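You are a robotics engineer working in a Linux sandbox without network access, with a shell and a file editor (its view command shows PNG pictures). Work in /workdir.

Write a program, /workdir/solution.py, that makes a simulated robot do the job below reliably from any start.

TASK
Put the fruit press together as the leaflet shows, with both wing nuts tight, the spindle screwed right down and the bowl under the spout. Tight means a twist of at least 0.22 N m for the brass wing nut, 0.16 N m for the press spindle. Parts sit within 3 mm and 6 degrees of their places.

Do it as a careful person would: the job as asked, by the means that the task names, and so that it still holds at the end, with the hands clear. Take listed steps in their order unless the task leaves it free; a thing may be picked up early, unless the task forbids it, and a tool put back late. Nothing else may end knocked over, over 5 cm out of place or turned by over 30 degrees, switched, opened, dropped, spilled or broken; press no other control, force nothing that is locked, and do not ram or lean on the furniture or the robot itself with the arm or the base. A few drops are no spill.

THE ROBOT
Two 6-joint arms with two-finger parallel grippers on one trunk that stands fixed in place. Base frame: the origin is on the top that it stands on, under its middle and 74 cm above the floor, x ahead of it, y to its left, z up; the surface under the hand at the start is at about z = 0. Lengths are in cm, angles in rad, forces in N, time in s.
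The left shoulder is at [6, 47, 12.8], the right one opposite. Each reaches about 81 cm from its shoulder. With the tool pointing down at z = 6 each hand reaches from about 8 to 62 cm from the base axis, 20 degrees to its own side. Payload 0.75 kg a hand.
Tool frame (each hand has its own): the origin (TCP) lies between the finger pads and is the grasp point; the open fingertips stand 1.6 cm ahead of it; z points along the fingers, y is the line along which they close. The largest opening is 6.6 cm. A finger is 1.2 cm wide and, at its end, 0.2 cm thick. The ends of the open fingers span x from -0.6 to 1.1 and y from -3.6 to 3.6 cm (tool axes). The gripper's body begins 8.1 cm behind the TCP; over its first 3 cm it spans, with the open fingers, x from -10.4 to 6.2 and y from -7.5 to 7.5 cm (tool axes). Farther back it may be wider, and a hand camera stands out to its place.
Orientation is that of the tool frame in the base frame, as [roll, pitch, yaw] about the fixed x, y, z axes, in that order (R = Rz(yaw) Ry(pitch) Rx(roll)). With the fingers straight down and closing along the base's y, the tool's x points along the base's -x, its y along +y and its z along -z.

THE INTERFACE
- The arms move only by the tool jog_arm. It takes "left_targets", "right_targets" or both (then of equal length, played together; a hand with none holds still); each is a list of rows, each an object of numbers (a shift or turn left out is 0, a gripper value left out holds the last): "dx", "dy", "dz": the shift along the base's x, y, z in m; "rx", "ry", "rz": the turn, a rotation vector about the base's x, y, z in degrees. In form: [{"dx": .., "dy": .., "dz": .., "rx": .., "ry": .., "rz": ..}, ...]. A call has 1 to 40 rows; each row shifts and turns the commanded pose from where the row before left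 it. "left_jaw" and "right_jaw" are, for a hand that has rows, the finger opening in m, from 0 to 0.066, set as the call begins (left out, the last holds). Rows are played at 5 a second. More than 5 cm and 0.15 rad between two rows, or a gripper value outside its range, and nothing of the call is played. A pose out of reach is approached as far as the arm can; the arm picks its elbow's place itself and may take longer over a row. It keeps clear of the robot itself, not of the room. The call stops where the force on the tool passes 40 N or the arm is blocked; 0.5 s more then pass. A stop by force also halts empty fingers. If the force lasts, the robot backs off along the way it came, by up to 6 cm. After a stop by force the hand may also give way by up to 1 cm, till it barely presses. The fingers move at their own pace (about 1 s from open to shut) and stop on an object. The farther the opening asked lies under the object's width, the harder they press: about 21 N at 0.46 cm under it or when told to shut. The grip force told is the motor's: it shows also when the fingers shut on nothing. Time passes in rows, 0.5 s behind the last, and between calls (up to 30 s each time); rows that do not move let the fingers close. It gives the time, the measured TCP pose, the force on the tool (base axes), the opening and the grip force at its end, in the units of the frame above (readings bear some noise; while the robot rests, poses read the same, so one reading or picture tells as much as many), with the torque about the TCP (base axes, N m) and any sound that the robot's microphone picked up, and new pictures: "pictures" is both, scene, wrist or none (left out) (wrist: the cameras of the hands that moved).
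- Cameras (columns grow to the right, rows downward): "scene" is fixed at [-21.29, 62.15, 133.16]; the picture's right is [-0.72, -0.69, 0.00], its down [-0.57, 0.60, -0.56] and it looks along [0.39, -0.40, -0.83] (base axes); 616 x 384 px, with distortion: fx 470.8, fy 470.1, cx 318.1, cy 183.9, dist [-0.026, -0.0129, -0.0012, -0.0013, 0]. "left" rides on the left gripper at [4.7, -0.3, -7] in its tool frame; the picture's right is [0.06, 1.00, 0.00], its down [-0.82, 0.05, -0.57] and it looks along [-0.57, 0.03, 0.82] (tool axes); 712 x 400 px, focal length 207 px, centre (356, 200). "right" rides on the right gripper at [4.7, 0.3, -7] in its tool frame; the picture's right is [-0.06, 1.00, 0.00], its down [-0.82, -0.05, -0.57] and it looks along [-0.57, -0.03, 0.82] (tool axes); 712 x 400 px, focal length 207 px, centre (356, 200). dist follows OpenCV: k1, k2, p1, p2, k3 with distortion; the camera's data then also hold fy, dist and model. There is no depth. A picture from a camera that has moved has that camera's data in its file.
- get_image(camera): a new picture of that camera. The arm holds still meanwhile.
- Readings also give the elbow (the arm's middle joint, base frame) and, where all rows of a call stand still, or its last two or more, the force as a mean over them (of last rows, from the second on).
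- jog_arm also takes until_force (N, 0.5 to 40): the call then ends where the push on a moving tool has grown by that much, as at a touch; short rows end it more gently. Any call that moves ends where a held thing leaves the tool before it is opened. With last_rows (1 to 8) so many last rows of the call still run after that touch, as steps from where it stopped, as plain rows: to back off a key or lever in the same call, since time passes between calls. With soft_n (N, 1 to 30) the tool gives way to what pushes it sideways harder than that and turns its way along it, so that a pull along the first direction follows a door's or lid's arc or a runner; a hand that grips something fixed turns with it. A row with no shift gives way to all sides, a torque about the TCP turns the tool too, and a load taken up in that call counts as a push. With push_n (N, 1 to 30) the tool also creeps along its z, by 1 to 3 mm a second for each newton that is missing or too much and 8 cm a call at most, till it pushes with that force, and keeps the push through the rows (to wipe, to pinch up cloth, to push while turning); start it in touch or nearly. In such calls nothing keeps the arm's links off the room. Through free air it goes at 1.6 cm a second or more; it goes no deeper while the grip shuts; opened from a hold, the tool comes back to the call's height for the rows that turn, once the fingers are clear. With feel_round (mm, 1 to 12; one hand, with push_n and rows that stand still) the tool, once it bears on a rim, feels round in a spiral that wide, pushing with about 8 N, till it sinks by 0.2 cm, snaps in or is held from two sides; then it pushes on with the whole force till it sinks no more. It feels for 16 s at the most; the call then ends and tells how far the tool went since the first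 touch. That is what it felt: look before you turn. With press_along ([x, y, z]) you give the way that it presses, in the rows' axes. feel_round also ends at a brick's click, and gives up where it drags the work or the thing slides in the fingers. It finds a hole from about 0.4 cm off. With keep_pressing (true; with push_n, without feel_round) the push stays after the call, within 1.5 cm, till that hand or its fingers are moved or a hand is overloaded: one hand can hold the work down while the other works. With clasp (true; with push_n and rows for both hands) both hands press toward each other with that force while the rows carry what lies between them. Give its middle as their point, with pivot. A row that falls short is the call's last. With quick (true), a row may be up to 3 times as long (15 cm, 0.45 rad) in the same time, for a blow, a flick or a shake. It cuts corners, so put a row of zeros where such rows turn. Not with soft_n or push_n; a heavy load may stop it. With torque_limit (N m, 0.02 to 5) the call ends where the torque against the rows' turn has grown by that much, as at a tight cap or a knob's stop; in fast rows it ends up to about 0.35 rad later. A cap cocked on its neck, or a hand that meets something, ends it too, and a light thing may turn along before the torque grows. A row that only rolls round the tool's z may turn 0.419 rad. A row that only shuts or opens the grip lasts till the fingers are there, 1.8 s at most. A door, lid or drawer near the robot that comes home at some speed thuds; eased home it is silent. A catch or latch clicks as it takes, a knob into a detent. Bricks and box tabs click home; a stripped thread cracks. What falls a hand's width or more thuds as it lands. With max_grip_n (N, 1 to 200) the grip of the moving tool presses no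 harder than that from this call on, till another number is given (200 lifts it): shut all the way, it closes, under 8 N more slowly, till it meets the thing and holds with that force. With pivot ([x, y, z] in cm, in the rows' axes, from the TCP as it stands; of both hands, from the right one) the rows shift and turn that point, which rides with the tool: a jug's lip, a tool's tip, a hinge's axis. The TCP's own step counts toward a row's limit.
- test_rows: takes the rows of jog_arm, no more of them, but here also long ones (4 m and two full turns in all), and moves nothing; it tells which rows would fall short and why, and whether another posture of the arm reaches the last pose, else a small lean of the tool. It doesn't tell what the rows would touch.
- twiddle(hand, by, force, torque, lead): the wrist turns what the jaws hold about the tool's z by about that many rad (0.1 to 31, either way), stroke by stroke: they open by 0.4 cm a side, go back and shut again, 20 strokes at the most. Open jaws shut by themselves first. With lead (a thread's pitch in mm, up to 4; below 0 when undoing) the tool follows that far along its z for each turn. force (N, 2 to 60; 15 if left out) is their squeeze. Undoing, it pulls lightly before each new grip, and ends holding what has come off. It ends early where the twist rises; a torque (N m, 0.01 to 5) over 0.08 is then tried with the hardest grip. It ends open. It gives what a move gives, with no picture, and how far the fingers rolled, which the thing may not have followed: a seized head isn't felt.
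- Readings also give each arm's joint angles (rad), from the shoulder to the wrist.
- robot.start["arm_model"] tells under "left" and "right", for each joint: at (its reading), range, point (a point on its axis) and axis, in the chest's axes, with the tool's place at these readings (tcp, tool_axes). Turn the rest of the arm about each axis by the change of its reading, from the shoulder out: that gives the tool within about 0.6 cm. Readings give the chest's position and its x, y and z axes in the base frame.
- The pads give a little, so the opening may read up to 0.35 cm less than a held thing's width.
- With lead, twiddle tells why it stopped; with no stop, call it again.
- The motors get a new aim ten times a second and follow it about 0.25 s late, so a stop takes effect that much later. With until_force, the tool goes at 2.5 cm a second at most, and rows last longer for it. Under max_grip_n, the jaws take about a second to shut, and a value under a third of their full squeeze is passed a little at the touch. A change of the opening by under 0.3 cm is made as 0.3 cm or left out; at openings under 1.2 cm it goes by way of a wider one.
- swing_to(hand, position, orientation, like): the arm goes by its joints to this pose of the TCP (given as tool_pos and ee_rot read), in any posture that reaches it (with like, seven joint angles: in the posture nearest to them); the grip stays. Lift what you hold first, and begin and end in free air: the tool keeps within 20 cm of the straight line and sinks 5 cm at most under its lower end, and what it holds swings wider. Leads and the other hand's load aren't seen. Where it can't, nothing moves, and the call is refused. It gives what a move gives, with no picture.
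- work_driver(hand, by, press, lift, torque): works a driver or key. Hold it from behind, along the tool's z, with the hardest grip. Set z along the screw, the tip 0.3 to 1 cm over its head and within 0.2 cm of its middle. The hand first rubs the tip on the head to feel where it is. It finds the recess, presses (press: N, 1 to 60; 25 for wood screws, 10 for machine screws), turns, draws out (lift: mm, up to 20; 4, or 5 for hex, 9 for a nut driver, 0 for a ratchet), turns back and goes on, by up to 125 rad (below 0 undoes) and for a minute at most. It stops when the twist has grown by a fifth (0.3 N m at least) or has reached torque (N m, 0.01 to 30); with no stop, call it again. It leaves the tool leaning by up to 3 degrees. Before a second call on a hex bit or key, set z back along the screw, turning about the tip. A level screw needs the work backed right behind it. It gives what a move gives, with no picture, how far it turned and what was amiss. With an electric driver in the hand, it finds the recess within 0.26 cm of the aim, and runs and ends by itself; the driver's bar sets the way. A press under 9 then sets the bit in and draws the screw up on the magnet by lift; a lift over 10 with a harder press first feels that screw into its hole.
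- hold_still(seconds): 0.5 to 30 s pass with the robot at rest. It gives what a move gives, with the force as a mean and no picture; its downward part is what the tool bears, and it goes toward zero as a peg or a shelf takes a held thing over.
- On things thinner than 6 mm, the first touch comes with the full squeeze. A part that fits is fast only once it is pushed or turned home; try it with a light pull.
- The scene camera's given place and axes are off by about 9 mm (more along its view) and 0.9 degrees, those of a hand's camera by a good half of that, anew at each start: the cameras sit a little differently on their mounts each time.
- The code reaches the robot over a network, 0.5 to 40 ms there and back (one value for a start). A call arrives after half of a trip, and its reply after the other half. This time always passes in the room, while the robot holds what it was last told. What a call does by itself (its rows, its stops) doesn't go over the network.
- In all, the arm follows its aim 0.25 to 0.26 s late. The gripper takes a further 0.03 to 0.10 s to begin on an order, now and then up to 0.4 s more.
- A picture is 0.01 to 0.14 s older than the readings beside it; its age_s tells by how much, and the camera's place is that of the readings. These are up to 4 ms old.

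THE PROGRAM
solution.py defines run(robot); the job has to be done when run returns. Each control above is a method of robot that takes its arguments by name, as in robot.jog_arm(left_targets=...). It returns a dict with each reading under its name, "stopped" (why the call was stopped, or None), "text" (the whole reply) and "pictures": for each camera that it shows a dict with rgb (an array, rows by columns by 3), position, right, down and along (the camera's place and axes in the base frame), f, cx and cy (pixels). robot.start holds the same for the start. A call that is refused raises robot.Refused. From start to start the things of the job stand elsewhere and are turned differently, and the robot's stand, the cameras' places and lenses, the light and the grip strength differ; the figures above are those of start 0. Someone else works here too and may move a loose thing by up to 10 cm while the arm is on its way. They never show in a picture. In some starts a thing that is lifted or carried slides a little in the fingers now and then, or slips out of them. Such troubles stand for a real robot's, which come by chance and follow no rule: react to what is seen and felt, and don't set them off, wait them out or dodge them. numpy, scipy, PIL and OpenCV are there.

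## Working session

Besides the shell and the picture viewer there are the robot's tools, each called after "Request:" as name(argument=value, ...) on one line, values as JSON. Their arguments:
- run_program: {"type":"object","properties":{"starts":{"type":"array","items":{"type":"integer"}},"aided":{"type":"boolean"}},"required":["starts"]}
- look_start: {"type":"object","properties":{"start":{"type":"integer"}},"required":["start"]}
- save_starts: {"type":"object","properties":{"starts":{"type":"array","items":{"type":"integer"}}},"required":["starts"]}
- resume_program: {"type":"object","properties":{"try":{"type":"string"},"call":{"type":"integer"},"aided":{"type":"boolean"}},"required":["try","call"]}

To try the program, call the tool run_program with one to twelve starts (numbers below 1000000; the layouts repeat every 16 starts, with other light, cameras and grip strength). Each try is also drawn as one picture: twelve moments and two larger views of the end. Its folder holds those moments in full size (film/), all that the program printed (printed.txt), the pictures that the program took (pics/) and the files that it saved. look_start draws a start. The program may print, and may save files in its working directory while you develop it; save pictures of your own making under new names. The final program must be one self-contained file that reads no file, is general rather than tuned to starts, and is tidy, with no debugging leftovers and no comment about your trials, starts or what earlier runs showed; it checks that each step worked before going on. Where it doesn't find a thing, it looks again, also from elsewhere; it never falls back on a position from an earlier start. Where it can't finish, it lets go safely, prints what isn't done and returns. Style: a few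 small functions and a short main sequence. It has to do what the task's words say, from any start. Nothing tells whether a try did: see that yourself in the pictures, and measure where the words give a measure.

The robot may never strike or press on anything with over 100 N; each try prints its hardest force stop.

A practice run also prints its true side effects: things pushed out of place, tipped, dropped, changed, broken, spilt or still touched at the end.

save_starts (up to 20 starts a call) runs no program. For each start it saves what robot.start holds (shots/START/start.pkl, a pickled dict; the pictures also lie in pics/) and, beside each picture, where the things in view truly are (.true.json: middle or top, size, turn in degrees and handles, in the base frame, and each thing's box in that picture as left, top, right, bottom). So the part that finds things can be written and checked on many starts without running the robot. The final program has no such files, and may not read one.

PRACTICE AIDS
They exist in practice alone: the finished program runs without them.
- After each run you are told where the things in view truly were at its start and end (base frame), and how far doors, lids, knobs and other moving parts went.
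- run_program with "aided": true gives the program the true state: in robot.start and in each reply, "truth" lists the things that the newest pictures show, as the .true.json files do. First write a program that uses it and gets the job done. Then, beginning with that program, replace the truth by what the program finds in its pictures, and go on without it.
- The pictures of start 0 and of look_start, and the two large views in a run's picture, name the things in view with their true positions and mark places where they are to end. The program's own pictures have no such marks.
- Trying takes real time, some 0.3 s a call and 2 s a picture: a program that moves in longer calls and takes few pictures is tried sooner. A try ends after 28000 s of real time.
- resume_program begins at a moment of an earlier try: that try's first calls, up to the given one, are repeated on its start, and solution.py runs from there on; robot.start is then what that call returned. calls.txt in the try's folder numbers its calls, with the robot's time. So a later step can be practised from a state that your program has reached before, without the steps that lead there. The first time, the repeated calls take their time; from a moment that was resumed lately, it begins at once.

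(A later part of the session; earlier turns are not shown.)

View /workdir/v/a.png

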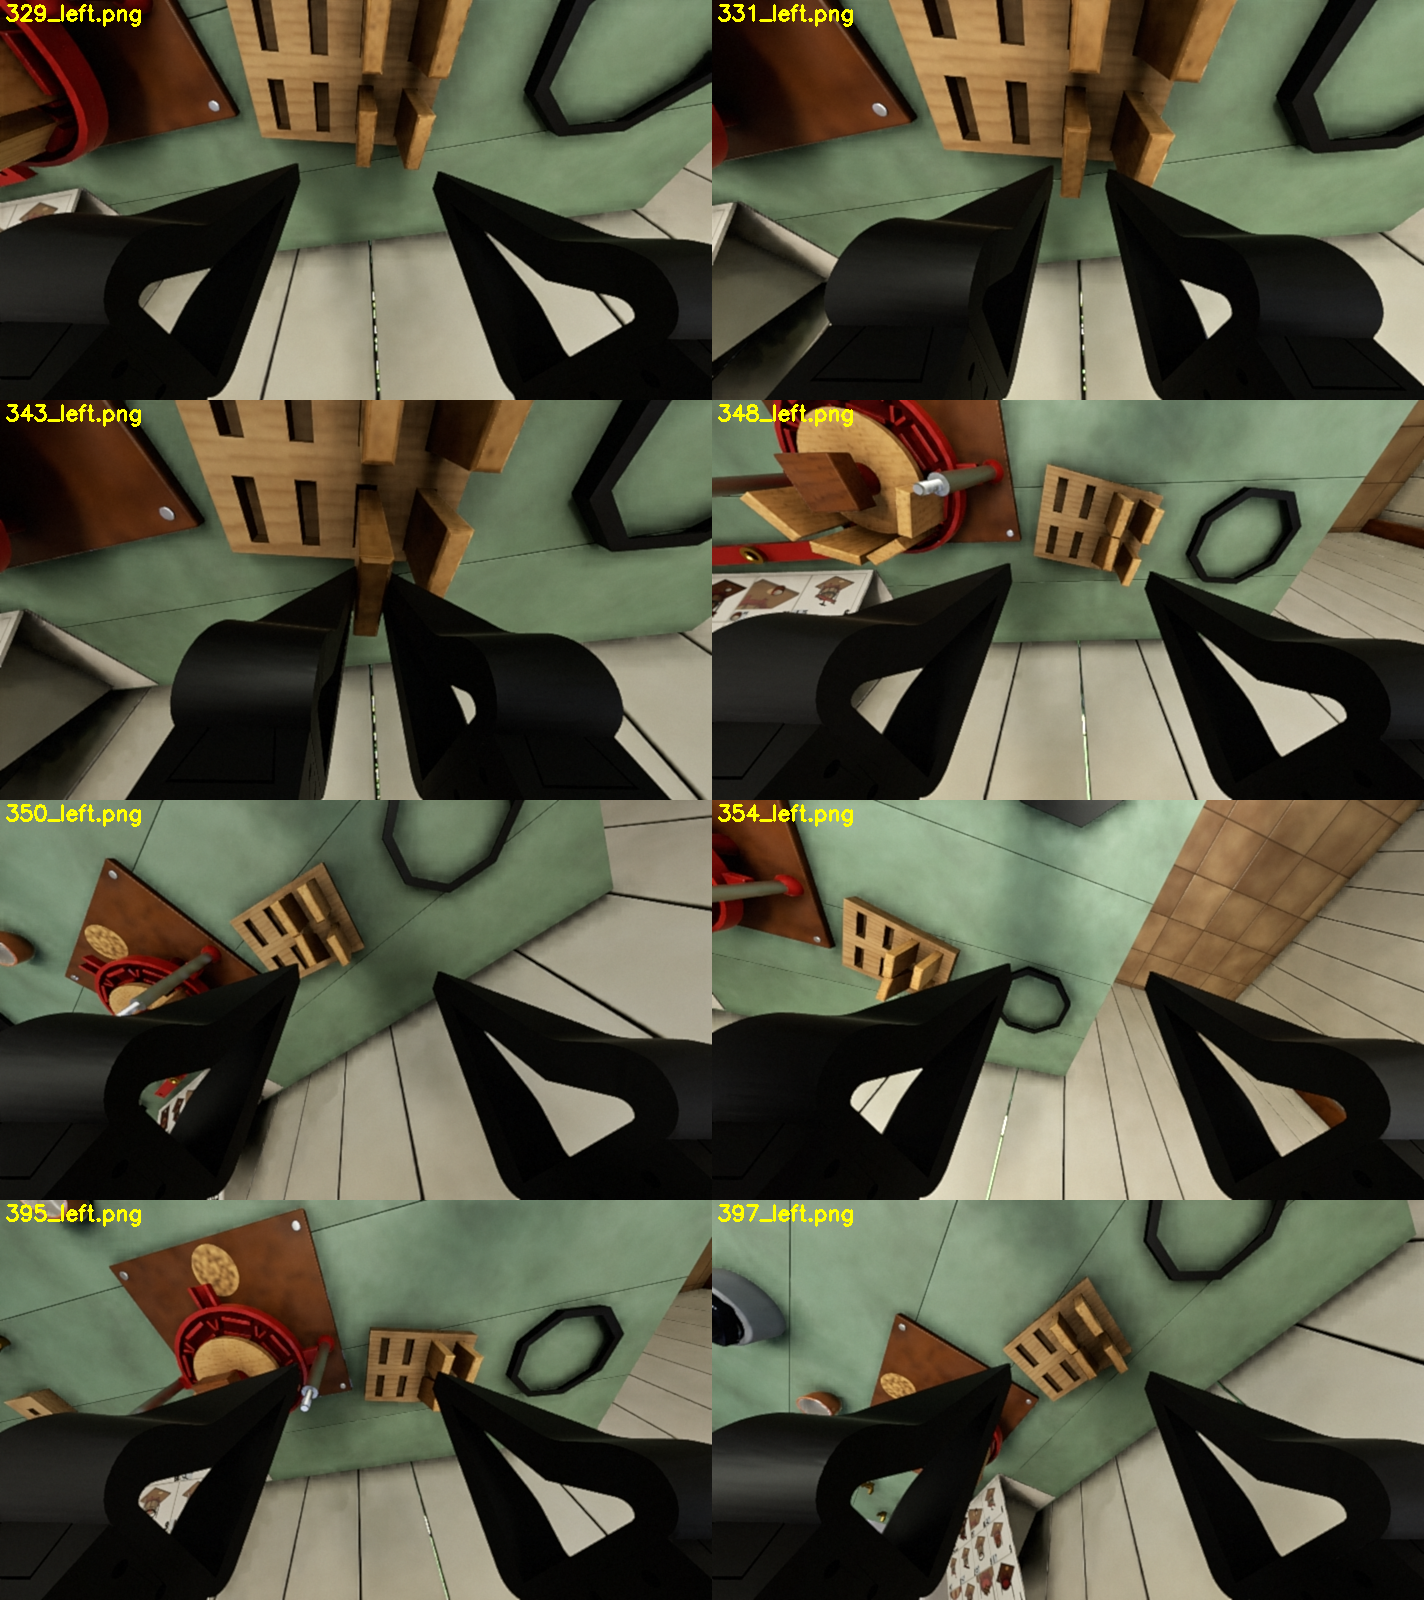

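```bash
cd /workdir; cat dev/parts.py; cat dev/plan.py
```

```text
from eye import *

# ---------------------------------------------------------------- the parts, each standing on its own origin

BOARD, FLOOR, POCKET_TOP, POCKET_RING = 1.32, 6.4, 7.76, 6.81
POST, SHOULDER, STUD_TOP, MAT = 11.81, 16.51, 19.24, -12.78
OCTAGON = 1 / np.cos(np.pi / 8)


def press_solids():
    s = box(26.33, 27.76, 0, BOARD, BROWN, at(-3.255))
    s += rod(3.03, 3.03, 1.2, BOARD + 0.02, WOOD, at(MAT), n=32, rims=(0, 1))
    s += ring(8.69, 9.22, FLOOR, 7.4, RED, n=32, rims=(0, 1)) + rod(9.19, 9.22, 5.55, FLOOR, RED, n=32, rims=(1, 0))
    s += box(2.71, 2.18, 5.65, 5.9, RED, at(-10.245))
    for side in (-1, 1):
        for k in range(8):
            pocket = at(yaw=22.5 + 45 * k) @ at(POCKET_RING)
            s += box(0.38, 3.35, FLOOR, POCKET_TOP, RED, pocket @ at(side * 0.88))
            s += box(1.28, 0.38, FLOOR, POCKET_TOP, RED, pocket @ at(0, side * 2.42))
        post = at(0, side * POST)
        s += rod(0.8, 0.8, 3, SHOULDER, STEEL, post) + rod(0.36, 0.36, SHOULDER, STUD_TOP, STEEL, post, 16, rims=(0, 1))
        s += rod(1.35, 1.47, BOARD, 2, RED, post, rims=(1, 0)) + rod(1.47, 0.95, 2, 3, RED, post, rims=(0, 0))
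        s += box(2, 2.5, 6.2, 6.44, RED, at(0, side * 10.15))
        s += box(2.71, 0.35, 5.9, 6.94, RED, at(-10.245, side * 1.01))
        for x in (-15.03, 8.52):
            s += rod(0.47, 0.47, 1.2, 1.54, STEEL, at(x, side * 12.49), 12, rims=(0, 1), seams=False)
    return s


def bore(r, z0, z1, stuff, T=None, n=12):
    return rod(r, r, z0, z1 + 0.01, stuff, T, n, hollow=True, rims=(0, 1), seams=False)


def both(make):
    return make(np.eye(4)) + make(turn('z', 180))


WING = np.array([[0.86, 0.21], [2.23, 1.09], [2.23, 2.08], [1.41, 2.08], [0.86, 1.19]])
SLOTS = [at(x, y, 0.6) for x in (-6, -2, 2, 6) for y in (-3.3, 3.3)]
SOLIDS = dict(
    press=press_solids(),
    grid=box(10.6, 1.38, 0.69, 1.56, WOOD) + both(lambda T: box(6.97, 1.38, 0.69, 1.56, WOOD, T @ at(0, 3.41))
                                                  + box(1.16, 8.8, 0, 0.69, WOOD, T @ at(2.41))),
    plate=rod(5.8, 5.8, 0, 1.17, WOOD, n=40) + rod(1.57, 1.57, 1.17, 3.8, RED),
    block=box(4.47, 4.47, 0.04, 2.38, BROWN),
    stave=box(1.2, 4.4, 0.12, 7.88, WOOD),
    hoop=ring(6.7 * OCTAGON, 7.85 * OCTAGON, 1.4, 1.7, BLACK, 8, 22.5, smooth=False)
    + ring(7.5 * OCTAGON, 7.85 * OCTAGON, 0, 1.4, BLACK, 8, 22.5, smooth=False, rims=(1, 0)),
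    beam=box(27, 3, 0, 1.35, RED) + rod(1.45, 1.45, 1.35, 2.2, BRASS) + bore(0.89, 1.35, 2.2, BRASS, n=24)
    + both(lambda T: bore(0.46, 0, 1.35, RED, T @ at(POST))),
    nut=rod(0.92, 0.92, 0, 1.17, BRASS, n=20) + bore(0.43, 0, 1.17, BRASS)
    + both(lambda T: solid(np.c_[WING, [-0.25] * 5], np.c_[WING, [0.25] * 5], BRASS, T @ turn('x', 90))),
    spindle=rod(0.7, 0.7, 0, 4.95, STEEL, n=16, rims=(1, 0)) + rod(1.1, 1.1, 4.95, 7, STEEL)
    + rod(1.1, 0.9, 7, 7.2, STEEL, rims=(0, 1)) + rod(0.6, 0.6, -4.2, 4.2, BLACK, at(z=6.2) @ turn('y', 90), 16),
    bowl=rod(2.03, 2.63, 0, 0.87, CLAY, rims=(1, 0)) + rod(2.63, 2.77, 0.87, 1.98, CLAY, rims=(0, 0))
    + rod(2.77, 2.8, 1.98, 3.3, CLAY, rims=(0, 1)) + rod(2.51, 2.51, 3, 3.31, STEEL, rims=(0, 1), seams=False),
    rack=box(17, 13.25, 0, 2.2, WOOD),
    stand=box(6, 6, 0, 3, WOOD) + box(1.6, 1.6, 0, 3.01, WOOD, hollow=True, rims=(0, 1), seams=False))
SOLIDS['leaflet'] = sum((box(18 - k / 2, 43, 0, k + 1, STEEL, at(9 + k / 4)) for k in range(27)), [])
SOLIDS['page'] = box(0.05, 42, 0, 29.7, STEEL, turn('y', 27))
SOLIDS['mast'] = rod(5, 5, 0, 150, BLACK, n=12) + both(lambda T: rod(9, 9, 0, 16, BLACK, at(4) @ T @ at(0, 47), 12))
SOLIDS['sheet'] = box(18, 42, 0, 0.3, STEEL, at(9))
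SOLIDS['staves'] = SOLIDS['rack'] + sum((box(1.2, 4.4, 1.6, 8, WOOD, T) for T in SLOTS), [])
SHAPES = {name: Shape(solids) for name, solids in SOLIDS.items()}
METAL = ('hoop', 'nut', 'spindle')
TABLE = (Shape(box(400, 400, -1, 0, GREEN)), np.eye(4))


def seats(period, x=0.0, y=0.0, z=0.0, yaw=0.0):
    return [at(x, y, z, yaw + turned) for turned in range(0, 360, period)]


PLACES = dict(  # in the order of the leaflet: for each part its like poses in the press's frame
    grid=[seats(180, z=FLOOR, yaw=90)], plate=[seats(15, z=8)], block=[seats(90, z=11.8)],
    stave=[[at(yaw=22.5 + 45 * k) @ T for T in seats(180, POCKET_RING, z=FLOOR)] for k in range(8)],
    hoop=[seats(45, z=13, yaw=22.5)], beam=[seats(180, z=SHOULDER, yaw=90)],
    nut=[seats(15, y=side * POST, z=18.65) for side in (-1, 1)], spindle=[seats(15, z=18.3)],
    bowl=[seats(15, MAT, z=BOARD)])

FINGER_TIP = np.array([[0.85, 0.02, 1.54], [0.85, 0.06, 1.54], [-0.29, 0.06, 1.54], [-0.29, 0.02, 1.54]])
FINGER_ROOT = np.array([[1.84, 0.42, -3], [1.84, 1.83, -3], [-1.77, 1.88, -3], [-1.77, 0.42, -3]])


def fingers(width):
    solids = []
    for side in (1, -1):
        root, tip = (((section + [0, width / 2, 0]) * [1, side, 1])[::side] for section in (FINGER_ROOT, FINGER_TIP))
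        solids += solid(root, tip, BLACK, rims=(0, 1))
    return Shape(solids)


def part_points(shape):
    """Points all over the edges of a shape."""
    ends = shape.edges[shape.edges[:, 12] > 0, :6].reshape(-1, 2, 3)
    pts = np.vstack([shape.corners] + [np.linspace(a, b, int(np.linalg.norm(b - a) / 0.8) + 2) for a, b in ends])
    return pts[np.unique(np.rint(pts / 0.9), axis=0, return_index=True)[1]]


class Thing:
    def __init__(self, kind, T):
        self.kind, self.shape, self.T = kind, SHAPES[kind], T
        self.origin, self.placed = T, False

    @property
    def body(self):
        return self.shape, self.T

    @property
    def middle(self):
        return put(self.T, (self.shape.corners.min(0) + self.shape.corners.max(0)) / 2)

    def covers(self, p):
        """Whether a point lies over or under this thing's bulk."""
        hull = cv2.convexHull(put(self.T, self.shape.corners)[:, :2].astype(np.float32))
        return cv2.pointPolygonTest(hull, (float(p[0]), float(p[1])), True) > -0.4
import itertools
from collections import namedtuple
from sight import *
from scipy.sparse.csgraph import dijkstra

# ---------------------------------------------------------------- keeping clear


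class Room:
    """A map of heights that tells how near a point comes to anything."""
    CELL, CORNER = 0.2, np.array([-20.0, -100.0])
    STEPS = np.array([0, 1, 2, 4, 6, 9, 13, 18, 25, 35])

    def __init__(self, bodies, extent):
        height = np.zeros((600, 1000), np.float32)
        for corners in sorted((put(T, s['corners']) for shape, T in bodies for s in shape.solids),
                              key=lambda c: c[:, 2].max()):
            ji = np.rint((corners[:, :2] - self.CORNER)[:, ::-1] / self.CELL * 16).astype(np.int32)
            cv2.fillConvexPoly(height, cv2.convexHull(ji), float(corners[:, 2].max()), shift=4)
        back, right = ((np.array([extent[0, 1] + 0.5, extent[1, 0] - 4]) - self.CORNER) / self.CELL).astype(int)
        height[back:], height[:, :max(right, 0)] = 200, 200
        layers = [height]
        for grow in np.diff(self.STEPS):
            layers.append(cv2.dilate(layers[-1], cv2.getStructuringElement(cv2.MORPH_ELLIPSE, (2 * grow + 1,) * 2)))
        self.layers = np.stack(layers, -1)

    def gap(self, pts):
        ij = np.clip(np.rint((pts[..., :2] - self.CORNER) / self.CELL).astype(int), 0, [599, 999])
        above = pts[..., 2:].astype(np.float32) - self.layers[ij[..., 0], ij[..., 1]]
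        return np.minimum(above, (self.STEPS * self.CELL + 0.05).astype(np.float32)).max(-1)


def lattice(xs, ys, zs, step):
    """Points on the faces of a box."""
    axes = [np.linspace(*s, int(np.ceil(abs(s[1] - s[0]) / step)) + 1) for s in (xs, ys, zs)]
    pts = np.stack(np.meshgrid(*axes), -1).reshape(-1, 3)
    return pts[((pts == pts.min(0)) | (pts == pts.max(0))).any(1)]


def finger_points(width):
    rim = [np.r_[s, (s + np.roll(s, 1, 0))[::2] / 2] for s in (FINGER_TIP + [0, 0, 0.15], FINGER_ROOT)]
    pts = np.vstack([rim[0] + share * (rim[1] - rim[0]) for share in (0, 0.1, 0.22, 0.36, 0.52, 0.72, 1)])
    pts = pts + [0, width / 2, 0]
    return np.r_[pts, pts * [1, -1, 1]]


def gripper_points(width):
    roots = lattice((-2.3, 3), (width / 2 + 0.6, width / 2 + 3.2), (-4.8, -7.5), 2.7)
    rail = lattice((-3.4, 6), (-7.4, 7.4), (-8.3, -11.5), 2.5)
    housing = lattice((-10.8, -4), (-2.7, 2.7), (-9.7, -14.5), 2.8)
    return np.r_[roots, roots * [1, -1, 1], rail, housing, lattice((-3.5, 3.5), (-3.5, 3.5), (-14, -21), 3.6)]


def spread(poses, pts):
    return np.einsum('nij,kj->nki', poses[:, :3, :3], pts) + poses[:, None, :3, 3]


def clearance(room, arm, q, width, load=None):
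    """How near the arm, with what it holds, comes to the room at these joint readings."""
    _, fore, tool = links(arm.shoulder + arm.cal[12:15], q + arm.error(q, arm.cal))
    parts = [(tool, finger_points(width), 0), (tool, gripper_points(width), 0.6),
             (fore, np.c_[np.zeros((6, 2)), 6 * np.arange(6)], 4)] + [(tool, load, 0)] * (load is not None)
    return np.min([room.gap(spread(T, pts)).min(1) - radius for T, pts, radius in parts], 0)


def cramp(arm, q):
    """The cost of bringing the knuckles so near the arm's own base that the robot may stop short."""
    knuckles = spread(links(arm.shoulder, q)[2], [[0, -3, -2.8], [0, 3, -2.8]]) - arm.shoulder - [0.8, 0, -10.9]
    return 2.5 * np.clip(16.3 - np.linalg.norm(knuckles, axis=2).min(1), 0, 5)


def route(room, arm, goal, width, load):
    """A roomy way to the goal: joint readings, and the least clearance of each leg. None if there is none."""
    ends = np.array([arm.q, goal])
    nodes = [ends]
    for T in arm.place(ends):
        home = np.r_[unit((arm.shoulder - T[:3, 3])[:2]), 0]
        aside = np.cross(home, [0, 0, 1])
        shifts = [[0, 0, up] + back * home for up, back in ((2, 0), (5, 0), (10, 0), (4, 3), (9, 4), (14, 9), (20, 16))]
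        shifts += [-d * T[:3, 2] for d in (3, 7, 13)] + [[0, 0, 2] + 3 * d for d in (aside, -aside, home, -home)]
        leaning = [nudge(np.r_[T[:3, 3] + up * (0.1 * home + [0, 0, 1]), -0.018 * up * aside]) @ pose(R=T[:3, :3])
                   for up in (3, 8)]
        nodes.append(arm.solve(np.array([pose(shift) @ T for shift in shifts] + leaning)))
    nodes.append([[waist, -0.15, 1.45, 0, 1.5, roll] for waist, roll in ends[:, [0, 5]]])
    nodes = np.vstack(nodes)
    free = clearance(room, arm, nodes, width, load)
    nodes = nodes[(np.arange(len(nodes)) < 2) | reachable(nodes) & (free > 0.3)]
    length = np.linalg.norm((nodes[:, None] - nodes) * [45, 45, 35, 15, 20, 10], axis=2) + 1.5
    stretch = 40 * np.clip(span(nodes) - REACH + 1.5, 0, 2)
    cost, least = length + stretch + stretch[:, None], {}
    while True:
        before = dijkstra(cost, indices=0, return_predecessors=True)[1]
        way = [1]
        while way[0] > 0:
            way.insert(0, before[way[0]])
        if way[0] < 0:
            return None
        legs = list(zip(way, way[1:]))
        if all(leg in least for leg in legs):
            return [(nodes[b], least[a, b]) for a, b in legs]
        for a, b in set(legs) - set(least):
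            gaps = clearance(room, arm, np.linspace(nodes[a], nodes[b], int(length[a, b] / 0.8) + 3), width, load)
            floor = min([0.3] + [free[k] - 0.1 for k in (a, b) if k < 2])
            least[a, b] = least[b, a] = gaps.min()
            crowding = 12 * np.mean(np.clip(1 - gaps / 3, 0, 1) ** 2)
            cost[a, b] = cost[b, a] = cost[a, b] + length[a, b] * crowding if gaps.min() > floor else np.inf


# ---------------------------------------------------------------- choosing how to take a part

PAD = np.array([0.28, 0, 1.15])
TILTS = (-8, 0, 8, 16, 24, 32, 40, 48, 56)
Grip = namedtuple('Grip', 'T width opening cost')


def grips(low, yaws, width, opening, turns=(0,), tilts=TILTS, cost=0.0, rest=UPRIGHT, best=6, ease=25):
    """Tool poses in a part's frame that bring the fingertips down to the point low, the part lying as in rest."""
    found = []
    for turned, yaw, tilt in itertools.product(turns, yaws, tilts):
        p = np.add(low, [0, 0, 0.55 * np.cos(np.radians(tilt)) + 0.57 * abs(np.sin(np.radians(tilt)))])
        T = at(yaw=turned) @ inv(rest) @ aimed(p, yaw, tilt) @ pose(-PAD)
        found.append(Grip(T, width, opening, cost + ((tilt - best) / ease) ** 2))
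    return found


GRIPS = dict(
    grid=grips((0, 0, 0.45), (0, 180), 1.4, 3.2),
    plate=grips((0, 0, 1.8), range(0, 360, 15), 3.14, 5.4),
    block=grips((0, 0, 0.5), range(0, 360, 90), 4.6, 6.4),
    stave=grips((0, 0, 6), (90, 270), 1.2, 2.6, ease=19) + grips((0, 0, 6.3), (0, 180), 4.4, 5.2, cost=1.5, ease=19)
    + grips((0, 1.1, 6), (90, 270), 1.2, 2.6, (0, 180), cost=0.7, ease=19),
    hoop=grips((7.28, 0, 0.75), (90, 270), 1.15, 2.8, range(0, 360, 45), TILTS[:4]),
    beam=grips((0, 0, 0.25), (0, 180), 3, 4.8) + grips((3, 0, 0.25), (0, 180), 3, 4.8, (0, 180), cost=1.5),
    nut=grips((0, 0, 0.25), (0, 180), 1.84, 3.4, tilts=TILTS[:7], ease=18)
    + grips((0, 0, 0.9), (90, 270), 4.46, 5.7, tilts=(-24, -16, *TILTS[:4]), cost=5),
    spindle=grips((0, 0, 5.1), (0, 180), 2.2, 3.8)
    + grips((-0.9, 0, 0.3), (180,), 1.4, 2.6, (0, 180), (-8, 0, 10, 20, 28, 36), 0, LYING, 28)
    + grips((-0.9, 0, 0.3), (0,), 1.4, 2.6, (0, 180), (8, 0, -10, -20, -28, -36), 0.5, LYING, -28)
    + sum((grips((2.2, y, 0.4), (90, 270), 1.2, 2.6, (0, 180), (-10, 5, 20), 4, LYING) for y in (-2.2, 2.2)), []),
    bowl=grips((0, 0, 1.4), range(0, 360, 15), 5.5, 6.6))
PINCHES = grips((7.03, 0, 0.7), (90, 270), 1.55, 4.2, range(0, 360, 45), TILTS[:7])
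LIFT = dict(grid=2, plate=2, block=1.5, stave=3, hoop=2, beam=3.8, nut=1.2, spindle=1.5, bowl=0.5)
BACK = 2.8
Fall = namedtuple('Fall', 'rest righted grips')


def tipped(kind, deg, yaw):
    """How a thing, turned by yaw, stands on the table when it is tipped by so many degrees toward x."""
    T = turn('y', deg) @ turn('z', yaw)
    corners = put(T, SHAPES[kind].corners)
    return pose([*(corners.min(0) + corners.max(0))[:2] / -2, -corners[:, 2].min()]) @ T


def fall(kind, deg, yaw, heights, width, opening, left=0):
    """A way to lie fallen over, the pose from which the thing stands again, and its grips at heights along it.

    The steep grips at the first height swing it up; the others only carry it."""
    rest = tipped(kind, deg, yaw)
    z = max(0.15, put(rest, SHAPES[kind].corners)[:, 2].max() - 1.8)
    found = [grips((put(rest, (0, 0, height))[0], 0, z), (0, 180), width, opening, rest=rest, ease=40, cost=0.3 * k,
                   tilts=(0, 12, 24) + (42, 48, 52, 56) * (k == 0)) for k, height in enumerate(heights)]
    return Fall(rest, tipped(kind, left, yaw), sum(found, []))


def rolled(deg, left, lows, width, opening):
    """A way for the beam to lie rolled over, the pose from which it rolls back, and its grips at the points lows."""
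    rest = tipped('beam', deg, 90)
    found = [grips(low, (90, 270), width, opening, rest=rest, tilts=(0, 12, 24)) for low in lows]
    return Fall(rest, tipped('beam', left, 90), sum(found, []))


FALLS = dict(beam=[rolled(90, 45, [(-0.43, y, 1.6) for y in (-2.6, 2.6)], 1.35, 2.6),
                   rolled(180, 125, [(0, 0, 1.1)], 3, 3.9)],
             stave=[fall('stave', 90, 0, (6, 4, 1.5, 7.2), 4.4, 5.6), fall('stave', 90, 90, (6, 4, 1, 7.2), 1.2, 2.6)],
             block=[fall('block', 90, 0, [1.4], 4.6, 6)],
             nut=[fall('nut', 90, 90, [1.55], 4.46, 5.7), fall('nut', 126, 90, [1.55], 4.46, 5.7, 28)])


def effort(room, arm, kind, poses, chosen):
    """What it costs to hold a part at each pose (rows) by each chosen grip (columns); inf where it can't be done."""
    cost = np.full((len(poses), len(chosen)), np.inf)
    for k, grip in enumerate(chosen):
        tools = np.array(poses) @ grip.T
        q = arm.solve(np.stack([tools, at(z=LIFT[kind]) @ tools, tools @ at(z=-BACK)]))
        ok = reachable(q, 0.3).all(0) & (tools[:, 2, 2] < 0.05)
        if ok.any():
            q = q[:, ok]
            gap = [clearance(room, arm, row, grip.opening) for row in q]
            strain = np.clip(span(q).max(0) - REACH + 3, 0, 3) ** 2 / 6 + np.clip(abs(q[0, :, 5]) - 1.9, 0, 1)
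            crowding = 2 * np.clip(1 - np.minimum(gap[1], gap[2]) / 1.5, 0, 1) ** 2
            cost[ok, k] = np.where(np.min(gap, 0) > 0.1, strain + crowding + cramp(arm, q[0]), np.inf)
    return cost


def stopovers(room, shape, rest, yaws):
    """Poses on the table in front of the robot in which a thing can be set down with room round it."""
    free = cv2.distanceTransform((room.layers[..., 0] <= 0).astype(np.uint8), cv2.DIST_L2, 5) * room.CELL
    spots, pts, found = np.mgrid[12:50:1.5, -39:40:1.5].reshape(2, -1).T, part_points(shape), []
    for yaw in yaws:
        i, j = np.rint((spots[:, None] + put(at(yaw=yaw) @ rest, pts)[:, :2] - room.CORNER) / room.CELL).astype(int).T
        gap = free[i, j].min(0)
        merit = [np.minimum(gap, 7) - 0.12 * np.hypot(*((spots - (22, y)) * (1, 2)).T) for y in (0, -15, 15, -30, 30)]
        best = {np.where(gap > 1.5, m, -99).argmax() for m in merit}
        found += [at(*spots[k], 0, yaw) @ rest for k in best if gap[k] > 1.5]
    return found


def hops(room, arms, thing, chosen, goals, stops, shunned):
    """The cheapest way to one of the goals, by way of stops: its cost and its first arm, grip and pose's index."""
    poses = [thing.T, *goals, *stops]
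    cost = np.hstack([effort(room, arm, thing.kind, poses, chosen) for arm in arms])
    extra = np.array([4 + grip.cost + sum(1.5 * (g.width == grip.width) + 3 * (abs(g.T - grip.T)[:3, :3].max() < 0.3)
                                          for a, g in shunned if a is arm) for arm in arms for grip in chosen])
    total, before = dijkstra([(row + cost + extra).min(1) for row in cost], indices=0, return_predecessors=True)
    k = 1 + total[1:1 + len(goals)].argmin()
    best = total[k]
    while before[k] > 0:
        k = before[k]
    option = (cost[0] + cost[k] + extra).argmin()
    return best, arms[option // len(chosen)], chosen[option % len(chosen)], k - 1


PROD_TURNS = np.array([aimed((0, 0, 0), yaw, tilt) @ turn('z', roll) @ at(z=-1.5) for yaw in range(0, 360, 20)
                       for tilt in (0, 15, 30, 45) for roll in (0, 90, 180, 270)[:4 if tilt else 1]])


def prod(rooms, arm, tips):
    """The cost and the tool poses of the easiest way to lead the shut fingertips through points, each in its room."""
    tools = np.array([pose(tip) for tip in tips]) @ PROD_TURNS[:, None]
    tools = tools[reachable(arm.solve(tools), 0.5).all(1)]
    for k, room in enumerate(rooms):
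        tools = tools[clearance(room, arm, arm.solve(tools[:, k]), 0) > 0.15]
    q = arm.solve(tools[:, 1])
    cost = 0.2 * abs(q[:, 5]) + 4 * (1 + tools[:, 1, 2, 2]) + cramp(arm, q)
    return (cost.min(), tools[cost.argmin()]) if len(tools) else (np.inf, None)


def shoves(crowded, room, arms, thing):
    """Ways to push a thing toward an open spot that an arm reaches well: the cost, the arm and the tool's poses.

    The crowded room has the thing in it."""
    pts, middle = put(thing.T, part_points(thing.shape)), thing.middle
    ground = pts[:, 2].min()
    free = cv2.dilate((room.layers[..., 0] < ground + 0.4).astype(np.uint8), np.ones((7, 7), np.uint8))
    free = cv2.distanceTransform(free, cv2.DIST_L2, 5) * room.CELL
    for heading, length in itertools.product(range(0, 360, 15), (3, 7)):
        way = put(at(yaw=heading), (1, 0, 0))
        swept = pts + np.arange(1, length + 1)[:, None, None] * way
        gaps = free[tuple(np.rint((swept[..., :2] - room.CORNER) / room.CELL).astype(int).T)].min(0)
        behind, end = middle + way * (((pts - middle) @ way).min() - 1.1), middle + length * way
        far = min(np.linalg.norm((end - arm.shoulder)[:2]) for arm in arms)
        worth = min(gaps[-1], 8) - 1.5 * max(far - 54, 0) - 0.1 * np.linalg.norm(end - (25, 0, 0))
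        tips = [(*(behind + on * way)[:2], ground + up)
                for on, up in ((0, 4.5), (0, 0.8), (length / 2, 0.8), (length + 1, 0.8))]
        for arm in arms if gaps.all() else ():
            cost, tools = prod((crowded, crowded, room, room), arm, tips)
            yield cost - worth, arm, tools
```

```bash
cd /workdir; cat dev/drops.py; cat dev/dbg.py; cat dev/exp.py dev/exp_full.py dev/stub.txt; cat dev/replay.py; ls runs | sed 's/_start.*//' | uniq -c | tail -22
```

```text
"""practice only: open the fingers in mid travel, to exercise the recovery"""
from job import *
import exp_full, job
def arm_drops(budget,seed):
    rng=np.random.default_rng(seed); go=Bench.go; budget=dict(budget)
    def dropping(self,arm,T,spare=None,jaw=None):
        th=arm.held
        if th and budget.get(th.kind,0)>0 and (arm.tool@arm.grasp)[2,2]>.7 and self.press.covers((T@arm.grasp)[:3,3]) and not self.press.covers((arm.tool@arm.grasp)[:3,3]):
            legs=route(self.room(th),arm,arm.solve(T),arm.width,put(arm.grasp,part_points(th.shape)))
            if not legs: return go(self,arm,T,spare,jaw)
            starts=[arm.q]+[q for q,_ in legs]
            path=np.vstack([arm.spaced([a,b],np.clip(1.6*gap,.7,4)) for a,(b,gap) in zip(starts,legs)])
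            P=(arm.place(path)@arm.grasp)[:,:3,3]
            ok=[k for k in range(5,len(path)) if not any(t.covers(P[k]+d) for t in self.others(th) for d in np.array([[0,0,0],[2,0,0],[-2,0,0],[0,2,0],[0,-2,0]]))]
            if ok:
                k=rng.choice(ok); budget[th.kind]-=1
                arm.play(path[:k-2],hold=0); arm.play(path[k-2:k+1],jaw=6.6,hold=6); arm.play([],jaw=0,hold=6)
                note('DROP',th.kind,P[k]); raise Mishap('dropped for practice')
        return go(self,arm,T,spare,jaw)
    Bench.go=dropping
"""development helpers: notes and overlay pictures"""
from eye import *
import os,pickle,vw
np.set_printoptions(precision=2,suppress=True,linewidth=200)
class D: n=0; link=None; on=True; out=None; extra=0
def note(*a):
    if D.on: print('[%s]'%(len(D.link.robot.log)-1+D.link.robot.base if D.link else ''),*[round(float(x),2) if isinstance(x,(float,np.floating)) else x for x in a],flush=True,file=D.out)
def change(A,B):
    return np.r_[(B[:3,3]-A[:3,3])*10,np.degrees(step_of(B@inv(A))[3:])].round(1)
def show(v,bodies,others=(),s=1.5,tag=''):
    if not D.on: return
    im=vw.big(vw.up(np.clip(v.rgb,0,255),.7),s)
    for i,(sh,T) in enumerate(bodies):
        L=outline(v,sh,T,bodies[:i]+bodies[i+1:]+list(others),gap=4)
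        for u,w in (v.size-.5-L['uv'])*s-.5: cv2.circle(im,(int(u*4),int(w*4)),3,((255,255,0),(0,255,255),(255,0,255))[i%3],-1,cv2.LINE_AA,2)
    os.makedirs('o',exist_ok=True)
    cv2.imwrite('o/%04d%s.jpg'%(len(D.link.robot.log)-1+D.link.robot.base,tag),im,[1,92])
def keep(bench,name):
    r=bench.link.robot; bench.link.robot=None; rep=bench.link.reply; bench.link.reply=None
    pickle.dump((len(r.log)-1+r.base,bench),open(name+'.pkl','wb')); bench.link.robot=r; bench.link.reply=rep
    note('KEPT',name)
def restore(robot,path):
    n,bench=pickle.load(open(path,'rb')); robot.base=n; bench.link.robot=robot; bench.link.reply=robot.start; D.link=bench.link
    from parts import SHAPES
    for t in bench.things: t.shape=SHAPES[t.kind]; t.origin=getattr(t,'origin',t.T)
    for a in bench.arms: a.sightings=getattr(a,'sightings',[])
    return bench
def nearest_truth(thing,p=None):
    L=[t for t in D.link.reply.get('truth') or [] if thing.kind in t['name']]
    return min(L,key=lambda t:np.linalg.norm(np.array(t['centre'])-(thing.middle if p is None else p)),default=None)
def truth(thing,press=None):
    t=nearest_truth(thing)
    if not t: return ''
    c=np.array(t['centre'])
    if press is not None:
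        p=press.T[:2,3]; c[:2]-=[31+5*round((p[0]-31)/5),5*round(p[1]/5)]
    return 'T %s y%d t%d f%.1f'%(c.round(1),t['yaw'],t['tilt'],t['foot_top_z'][0])
def hang(arm):
    t=nearest_truth(arm.held,arm.tool[:3,3])
    return 'hang %.1f t%d'%(t['centre'][2]-arm.tool[2,3],t['tilt']) if t and np.linalg.norm(t['centre']-arm.tool[:3,3])<9.5 else ''
from exp_full import run
from job import *
from rec import Rec
import traceback
def flow(b,until=None):
    for kind in PLACES:
        for i,place in enumerate(hardest_first(b,kind)):
            there=[t for t in b.all(kind) if t.placed and min(np.linalg.norm((b.press.T@T-t.T)[:2,3]) for T in place)<1.5]
            b.kind=kind
            if not there: install(b,kind,place); keep(b,kind+str(i)+'t'*(kind in THREADS))
        if kind==until: return
    b.go_home()
def run(robot,start=None,until=None,before=None):
    pickle.dump(robot.start,open('start.pkl','wb')); robot=Rec(robot); D.out=open('notes.txt','w')
    if start: b=restore(robot,start)
    else: b=Bench(robot); D.link=b.link
    try:
        b.kind='survey'
        if not start: b.survey(); keep(b,'surveyed')
        if before: before(b)
        flow(b,until)
        print('done')
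    except Exception as e:
        traceback.print_exc(file=D.out); note(b.link.reply['text'][:300]); print('FAIL',len(robot.log),b.kind,repr(e))
    robot.save()
import sys; sys.path.insert(0,'/workdir/dev')
from exp import run
"""offline stand-in for the robot: gives back a run's logged replies and pictures"""
import pickle,glob,json,cv2,numpy as np,os
from job import *
def picture(f):
    p=json.load(open(f[:-3]+'json')); p['rgb']=np.ascontiguousarray(cv2.imread(f)[:,:,::-1]); return p
class Replay:
    class Refused(Exception): pass
    def __init__(s,run,at=0):
        s.dir=d='/workdir/runs/'+run; s.base,s.all=pickle.load(open(d+'/log.pkl','rb'))
        F=sorted(glob.glob(d+'/pics/*_left.png')+glob.glob(d+'/pics/*_right.png'),key=lambda f:int(os.path.basename(f).split('_')[0]))
        first=[f for f in F if os.path.basename(f).startswith('000')]; F=[f for f in F if f not in first]
        idx=[i for i,(c,kw,r) in enumerate(s.all) if kw.get('pictures')]
        assert len(idx)==len(F),(len(idx),len(F)); s.files=dict(zip(idx,F))
        s.log=[None]*(1+at-s.base if at else 1)
        if at: s.start=s.reply(at-s.base-1)
        else:
            n=int(run.split('start')[1]); s.start=pickle.load(open(d+'/start.pkl' if os.path.exists(d+'/start.pkl') else f'/workdir/shots/{n}/start.pkl','rb'))
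    def reply(s,i):
        r=dict(s.all[i][2]); r['pictures']={}
        if i in s.files: r['pictures'][s.files[i].split('_')[-1][:-4]]=picture(s.files[i])
        return r
    def jog_arm(s,**kw):
        i=len(s.log)-1; s.log.append(None)
        old=s.all[i][1]; assert set(old)==set(kw),('diverged',i+1+s.base,old.keys(),kw.keys())
        return s.reply(i)
def bench_at(run,name):
    """the bench of a checkpoint, and the replay that goes on from it"""
    path=f'/workdir/runs/{run}/{name}.pkl'; n=pickle.load(open(path,'rb'))[0]
    R=Replay(run,n); base=R.base; b=restore(R,path); R.base=base; return b,R
def view_at(b,R,call):
    """the view that a call returned"""
    b.link.reply=R.reply(call-R.base-1); name=list(b.link.reply['pictures'])[0]
    return [a for a in b.arms if a.name==name][0].view()
def calls_with_pictures(R,a,z): return [i+1+R.base for i in R.files if a<=i+1+R.base<=z]
      2 026
      1 027
      1 028
      1 029
      1 030
      5 031
      1 032
      1 033
      3 034
      1 035
      1 036
      5 037
      1 038
     12 039
     12 041
     12 042
      2 043
     12 044
     12 045
      1 046
     12 047
     12 048
```

```bash
cd /workdir; cat dev/arm.py
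```

```text
from parts import *

# ---------------------------------------------------------------- the arms

DOWN = pose(R=np.diag([-1.0, 1, -1]))
UPPER, CRANK = np.hypot(5.955, 30), np.arctan2(5.955, 30)
FORE, HAND, REACH = 30.0, 19.97, 59.7
LOW, HIGH = np.array([-2.9, -1.3, 0.3, -2.4, 0.2, -2.95]), np.array([2.9, 1.17, 2.75, 2.4, 2.14, 2.95])
BAND = np.radians([0.28, 0.5, 0.45, 0.1, 0.06, 0.3])
DROOP = np.radians([0, -0.45, 0, 0, -1, 0])
FELL_SHORT = 'the arm fell short'
CAL_SIGMA = np.r_[np.radians([0.7, 0.8, 0.8, 3.5, 3.5, 3.5]), 0.35, 0.35, 0.7, [0.006] * 3, 1, 1, 1, 0.01, 0.01]


def spin(axis, a):
    """Turns about y (1) or z (2) by an array of angles."""
    T = np.tile(np.eye(4), np.shape(a) + (1, 1))
    i, j = (axis + 1) % 3, (axis + 2) % 3
    T[..., i, i] = T[..., j, j] = np.cos(a)
    T[..., j, i], T[..., i, j] = np.sin(a), -np.sin(a)
    return T


def aimed(p, yaw, tilt=0.0):
    """The tool at p with its camera facing yaw, the fingers leaning that way by tilt."""
    return at(*p, yaw) @ turn('y', -tilt) @ DOWN


def links(shoulder, q):
    """The frames of the upper arm, the forearm and the tool."""
    q = np.moveaxis(q, -1, 0)
    upper = pose(shoulder) @ spin(2, q[0]) @ spin(1, q[1])
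    fore = upper @ at(5.955, 0, 30) @ spin(1, q[2])
    return upper, fore, fore @ at(z=FORE) @ spin(2, q[3]) @ spin(1, q[4]) @ spin(2, q[5]) @ at(z=HAND)


def joints(shoulder, T):
    """The joint angles for tool poses; the arm is straight where they lie too far."""
    w = np.moveaxis(T[..., :3, 3] - HAND * T[..., :3, 2] - shoulder, -1, 0)
    out = np.hypot(w[0], w[1])
    bend = np.arccos(np.clip((out ** 2 + w[2] ** 2 - UPPER ** 2 - FORE ** 2) / (2 * UPPER * FORE), -1, 1))
    waist = np.arctan2(w[1], w[0])
    lift = np.arctan2(out, w[2]) - np.arctan2(FORE * np.sin(bend), UPPER + FORE * np.cos(bend))
    M = spin(1, -lift - bend) @ spin(2, -waist) @ T
    return np.stack([waist, lift - CRANK, bend + CRANK, np.arctan2(M[..., 1, 2], M[..., 0, 2]),
                     np.arccos(np.clip(M[..., 2, 2], -1, 1)), np.arctan2(M[..., 2, 1], -M[..., 2, 0])], -1)


def span(q):
    return np.sqrt(UPPER ** 2 + FORE ** 2 + 2 * UPPER * FORE * np.cos(q[..., 2] - CRANK))


def reachable(q, spare=0.0):
    return ((q > LOW + 0.08 * spare) & (q < HIGH - 0.08 * spare)).all(-1) & (span(q) < REACH - spare)


class Mishap(Exception):
    """Something went otherwise than planned."""


class Gone(Mishap):
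    """A thing isn't where it was expected."""


class Link:
    """The robot with its newest reply."""

    def __init__(self, robot):
        self.robot, self.reply = robot, robot.start

    def jog(self, **arguments):
        try:
            self.reply = self.robot.jog_arm(**arguments)
        except self.robot.Refused as refusal:
            raise Mishap(f'a move was refused: {refusal}') from refusal
        return self.reply


class Arm:
    """One arm. Its readings are corrected by cal: joint offsets, camera mount, base shift and sag."""

    def __init__(self, link, name):
        start = link.reply
        self.link, self.name, self.side = link, name, 1 if name == 'left' else -1
        self.shoulder = np.add(start['chest position'], start['arm_model'][name]['point'][1])
        self.mount = inv(self.reading()) @ View(start['pictures'][name]).T
        self.cal, self.slack = np.zeros(len(CAL_SIGMA)), np.zeros(6)
        self.aim = pose(self.reading()[:3, 3]) @ DOWN
        self.held = self.grip = self.grasp = None
        self.greens, self.sightings = [], []

    def reading(self):
        turned = Rotation.from_euler('xyz', self.link.reply[self.name + '_ee_rot'])
        return pose(self.link.reply[self.name + '_tool_pos'], turned.as_matrix())

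    @property
    def q(self):
        return joints(self.shoulder, self.reading())

    @property
    def width(self):
        return self.link.reply[self.name + '_gripper_width']

    @property
    def holds(self):
        return self.width > 0.5

    @property
    def force(self):
        return np.array(self.link.reply[self.name + '_force'])

    @property
    def tool(self):
        return self.place(self.q)

    def error(self, q, cal):
        fore = np.sin(q[..., 1] + q[..., 2])
        sag = np.zeros(q.shape)
        sag[..., 1], sag[..., 2] = cal[15] * (np.sin(q[..., 1] + CRANK) + 0.7 * fore - 1), cal[16] * (fore - 1)
        return cal[:6] + sag

    def place(self, q, cal=None):
        """Where the tool truly is at these joint readings."""
        cal = self.cal if cal is None else cal
        return links(self.shoulder + cal[12:15], q + self.error(q, cal))[2]

    def camera(self, q, cal=None):
        cal = self.cal if cal is None else cal
        return self.place(q, cal) @ self.mount @ nudge(cal[6:12])

    def solve(self, T):
        """The joint readings at which the tool is truly at T."""
        q = joints(self.shoulder + self.cal[12:15], T)
        return q - self.error(q, self.cal)

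    def look(self):
        self.play([], pictures='wrist')
        return self.view()

    def view(self):
        """The picture of the newest reply."""
        view = View(self.link.reply['pictures'][self.name])
        view.arm, view.q, view.width = self, self.q, self.width
        tint = view.tints()[::4, ::4]
        table = (abs(tint[..., 0] + tint[..., 1] + 0.35) < 0.1) & (abs(tint[..., 0] + 0.11) < 0.17) & (tint[..., 2] > 4)
        if table.sum() > 500:
            self.greens.append(np.median(tint[table], 0))
        view.paint(np.median(self.greens or [(-0.11, -0.25, 4.9)], 0))
        self.mask(view)
        return view

    def mask(self, view):
        """Blind a view where the fingers show."""
        view.T, blind = self.mount @ nudge(self.cal[6:12]), np.zeros_like(view.blind)
        bulge = np.array([[x, y, z] for x, z in ((1.9, -3), (-2.4, -5.3), (-2.6, -6.8)) for y in (0.5, 14)])
        for side in (-1, 1):
            for section in (FINGER_TIP, bulge):
                uv = view.pixels((np.r_[FINGER_ROOT, section] + [0, view.width / 2, 0]) * [1, side, 1])
                cv2.fillConvexPoly(blind, cv2.convexHull(np.rint(uv).astype(np.int32)), 1)
        view.T, view.blind = self.camera(view.q), cv2.dilate(blind, np.ones((7, 7), np.uint8))

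    def send(self, rows, **options):
        """Play rows; returns why they were cut short, or None."""
        for k in range(0, len(rows), 40):
            reply = self.link.jog(**{self.name + '_targets': rows[k:k + 40]}, **options)
            if reply['stopped'] or 'out of reach' in reply['text']:
                return reply['stopped'] or FELL_SHORT
        return None

    def tug(self, up):
        """Shift the commanded pose straight up, whether or not the tool can follow."""
        self.aim = at(z=up) @ self.aim
        return self.send([{'dz': up / 300}] * 3 + [{}])

    def play(self, path, hold=1, jaw=None, **options):
        """Run through joint readings, one a row, leading each joint by its friction's dead band."""
        start, slack, run, aims = self.q, self.slack, np.zeros(6), [self.q + self.slack]
        droop = DROOP + 0.85 * np.clip(joints(self.shoulder, self.aim) - aims[0] - DROOP, -0.06, 0.06)
        for q, last in zip(path, [start, *path]):
            slack = np.clip(slack + 25 * (q - last), -BAND, BAND)
            run = np.where(run * (q - last) < 0, 0, run) + q - last
            aims.append(q + slack)
        poses = links(self.shoulder, np.array(aims) + droop)[2]
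        rows = []
        for a, b in zip(poses, poses[1:]):
            shift, turned = b[:3, 3] - a[:3, 3], step_of(b @ inv(a))[3:]
            n = int(max(np.linalg.norm(shift) / 4.9, np.linalg.norm(turned) / 0.148)) + 1
            rows += [dict(zip(('dx', 'dy', 'dz', 'rx', 'ry', 'rz'),
                              np.r_[shift / 100 / n, np.degrees(turned) / n].tolist()))] * n
        if jaw is not None:
            options[self.name + '_jaw'] = float(np.clip(jaw, 0, 6.6)) / 100
        stopped = self.send(rows + [{}] * hold, **options)
        if stopped:
            self.slack, self.aim = slack, links(self.shoulder, self.q + slack + DROOP)[2]
        else:
            taken_up = np.maximum(abs(run), (self.q - start) * np.sign(run)) > 1.5 * BAND
            self.slack, self.aim = np.where(taken_up, slack, np.clip(aims[-1] - self.q, -BAND, BAND)), poses[-1]
        return stopped

    def spaced(self, way, pace):
        """Points along a way in joint space, one a row, with a gentle start and end."""
        way = np.array(way)
        fine = np.vstack([np.linspace(a, b, 12, endpoint=False) for a, b in zip(way, way[1:])] + [way[-1:]])
        T = links(self.shoulder, fine)[2]
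        turned = Rotation.from_matrix(T[1:, :3, :3] @ T[:-1, :3, :3].transpose(0, 2, 1)).magnitude()
        length = np.r_[0, np.maximum(np.linalg.norm(np.diff(T[:, :3, 3], axis=0), axis=1) / pace,
                                     turned / min(0.13, 0.05 * pace)).cumsum()]
        n = int(length[-1]) + 1
        steps = np.minimum(1, 0.4 * np.minimum(np.arange(n + 2) + 1, n + 2 - np.arange(n + 2))) if n > 2 else np.ones(n)
        marks = steps.cumsum() / steps.sum() * length[-1]
        return np.array([np.interp(marks, length, column) for column in fine.T]).T

    def sweep(self, way, pace=4.0, **options):
        return self.play(self.spaced([self.q, *way], pace), **options)

    def line(self, T, start=None):
        """The joint readings along a straight line to T."""
        start = self.tool if start is None else start
        shift, turned = T[:3, 3] - start[:3, 3], step_of(T @ inv(start))[3:]
        n = int(max(np.linalg.norm(shift) / 0.7, np.linalg.norm(turned) / 0.08)) + 1
        return self.solve(np.array([pose(start[:3, 3] + s * shift, nudge(np.r_[0, 0, 0, s * turned])[:3, :3]
                                         @ start[:3, :3]) for s in np.linspace(0, 1, n + 1)[1:]]))

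    def slide(self, T, pace=1.0, **options):
        return self.sweep(self.line(T), pace, **options)

    def reach(self, T, pace):
        """Slide to T, making up for what friction holds back; False if something is in the way."""
        way = unit((T - self.tool)[:3, 3])
        for _ in range(3):
            stopped = self.slide(T, pace)
            if (T - self.tool)[:3, 3] @ way < 0.45:
                return True
            if stopped or self.force @ way < -7:
                break
        return False

    def settle(self, T, point=(0, 0, 1.2), within=0.05, tries=4, lever=3):
        """Creep till a point of the tool is where T has it, sparing joints that would have to turn round.

        Returns how far it stays off. Where something is in the way, the arm isn't pushed on."""
        def miss(q):
            now = self.place(q)
            return np.r_[(put(T, point) - put(now, point)) * [1, 1, 0.3], step_of(T @ inv(now))[3:] * [3, 3, lever]]

        for _ in range(tries):
            q, wish = self.q, self.solve(T) - self.q
            if np.linalg.norm(miss(q)[:3]) < within and abs(wish).max() < 0.012 or np.linalg.norm(self.force) > 17:
                break
            free = (wish * self.slack > 0) | (abs(wish) > BAND)
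            free[3:5] = True
            slopes = np.array([miss(q) - miss(q + 1e-4 * e) for e in np.eye(6)[free]]).T / 1e-4
            step = np.zeros(6)
            step[free] = np.linalg.solve(slopes.T @ slopes + np.eye(free.sum()), slopes.T @ miss(q))
            if self.play([q + step * ((step * self.slack > 0) | (abs(wish) > BAND) | (BAND < 0.002))], hold=2):
                break
        return np.linalg.norm(put(T, point) - put(self.tool, point))
```

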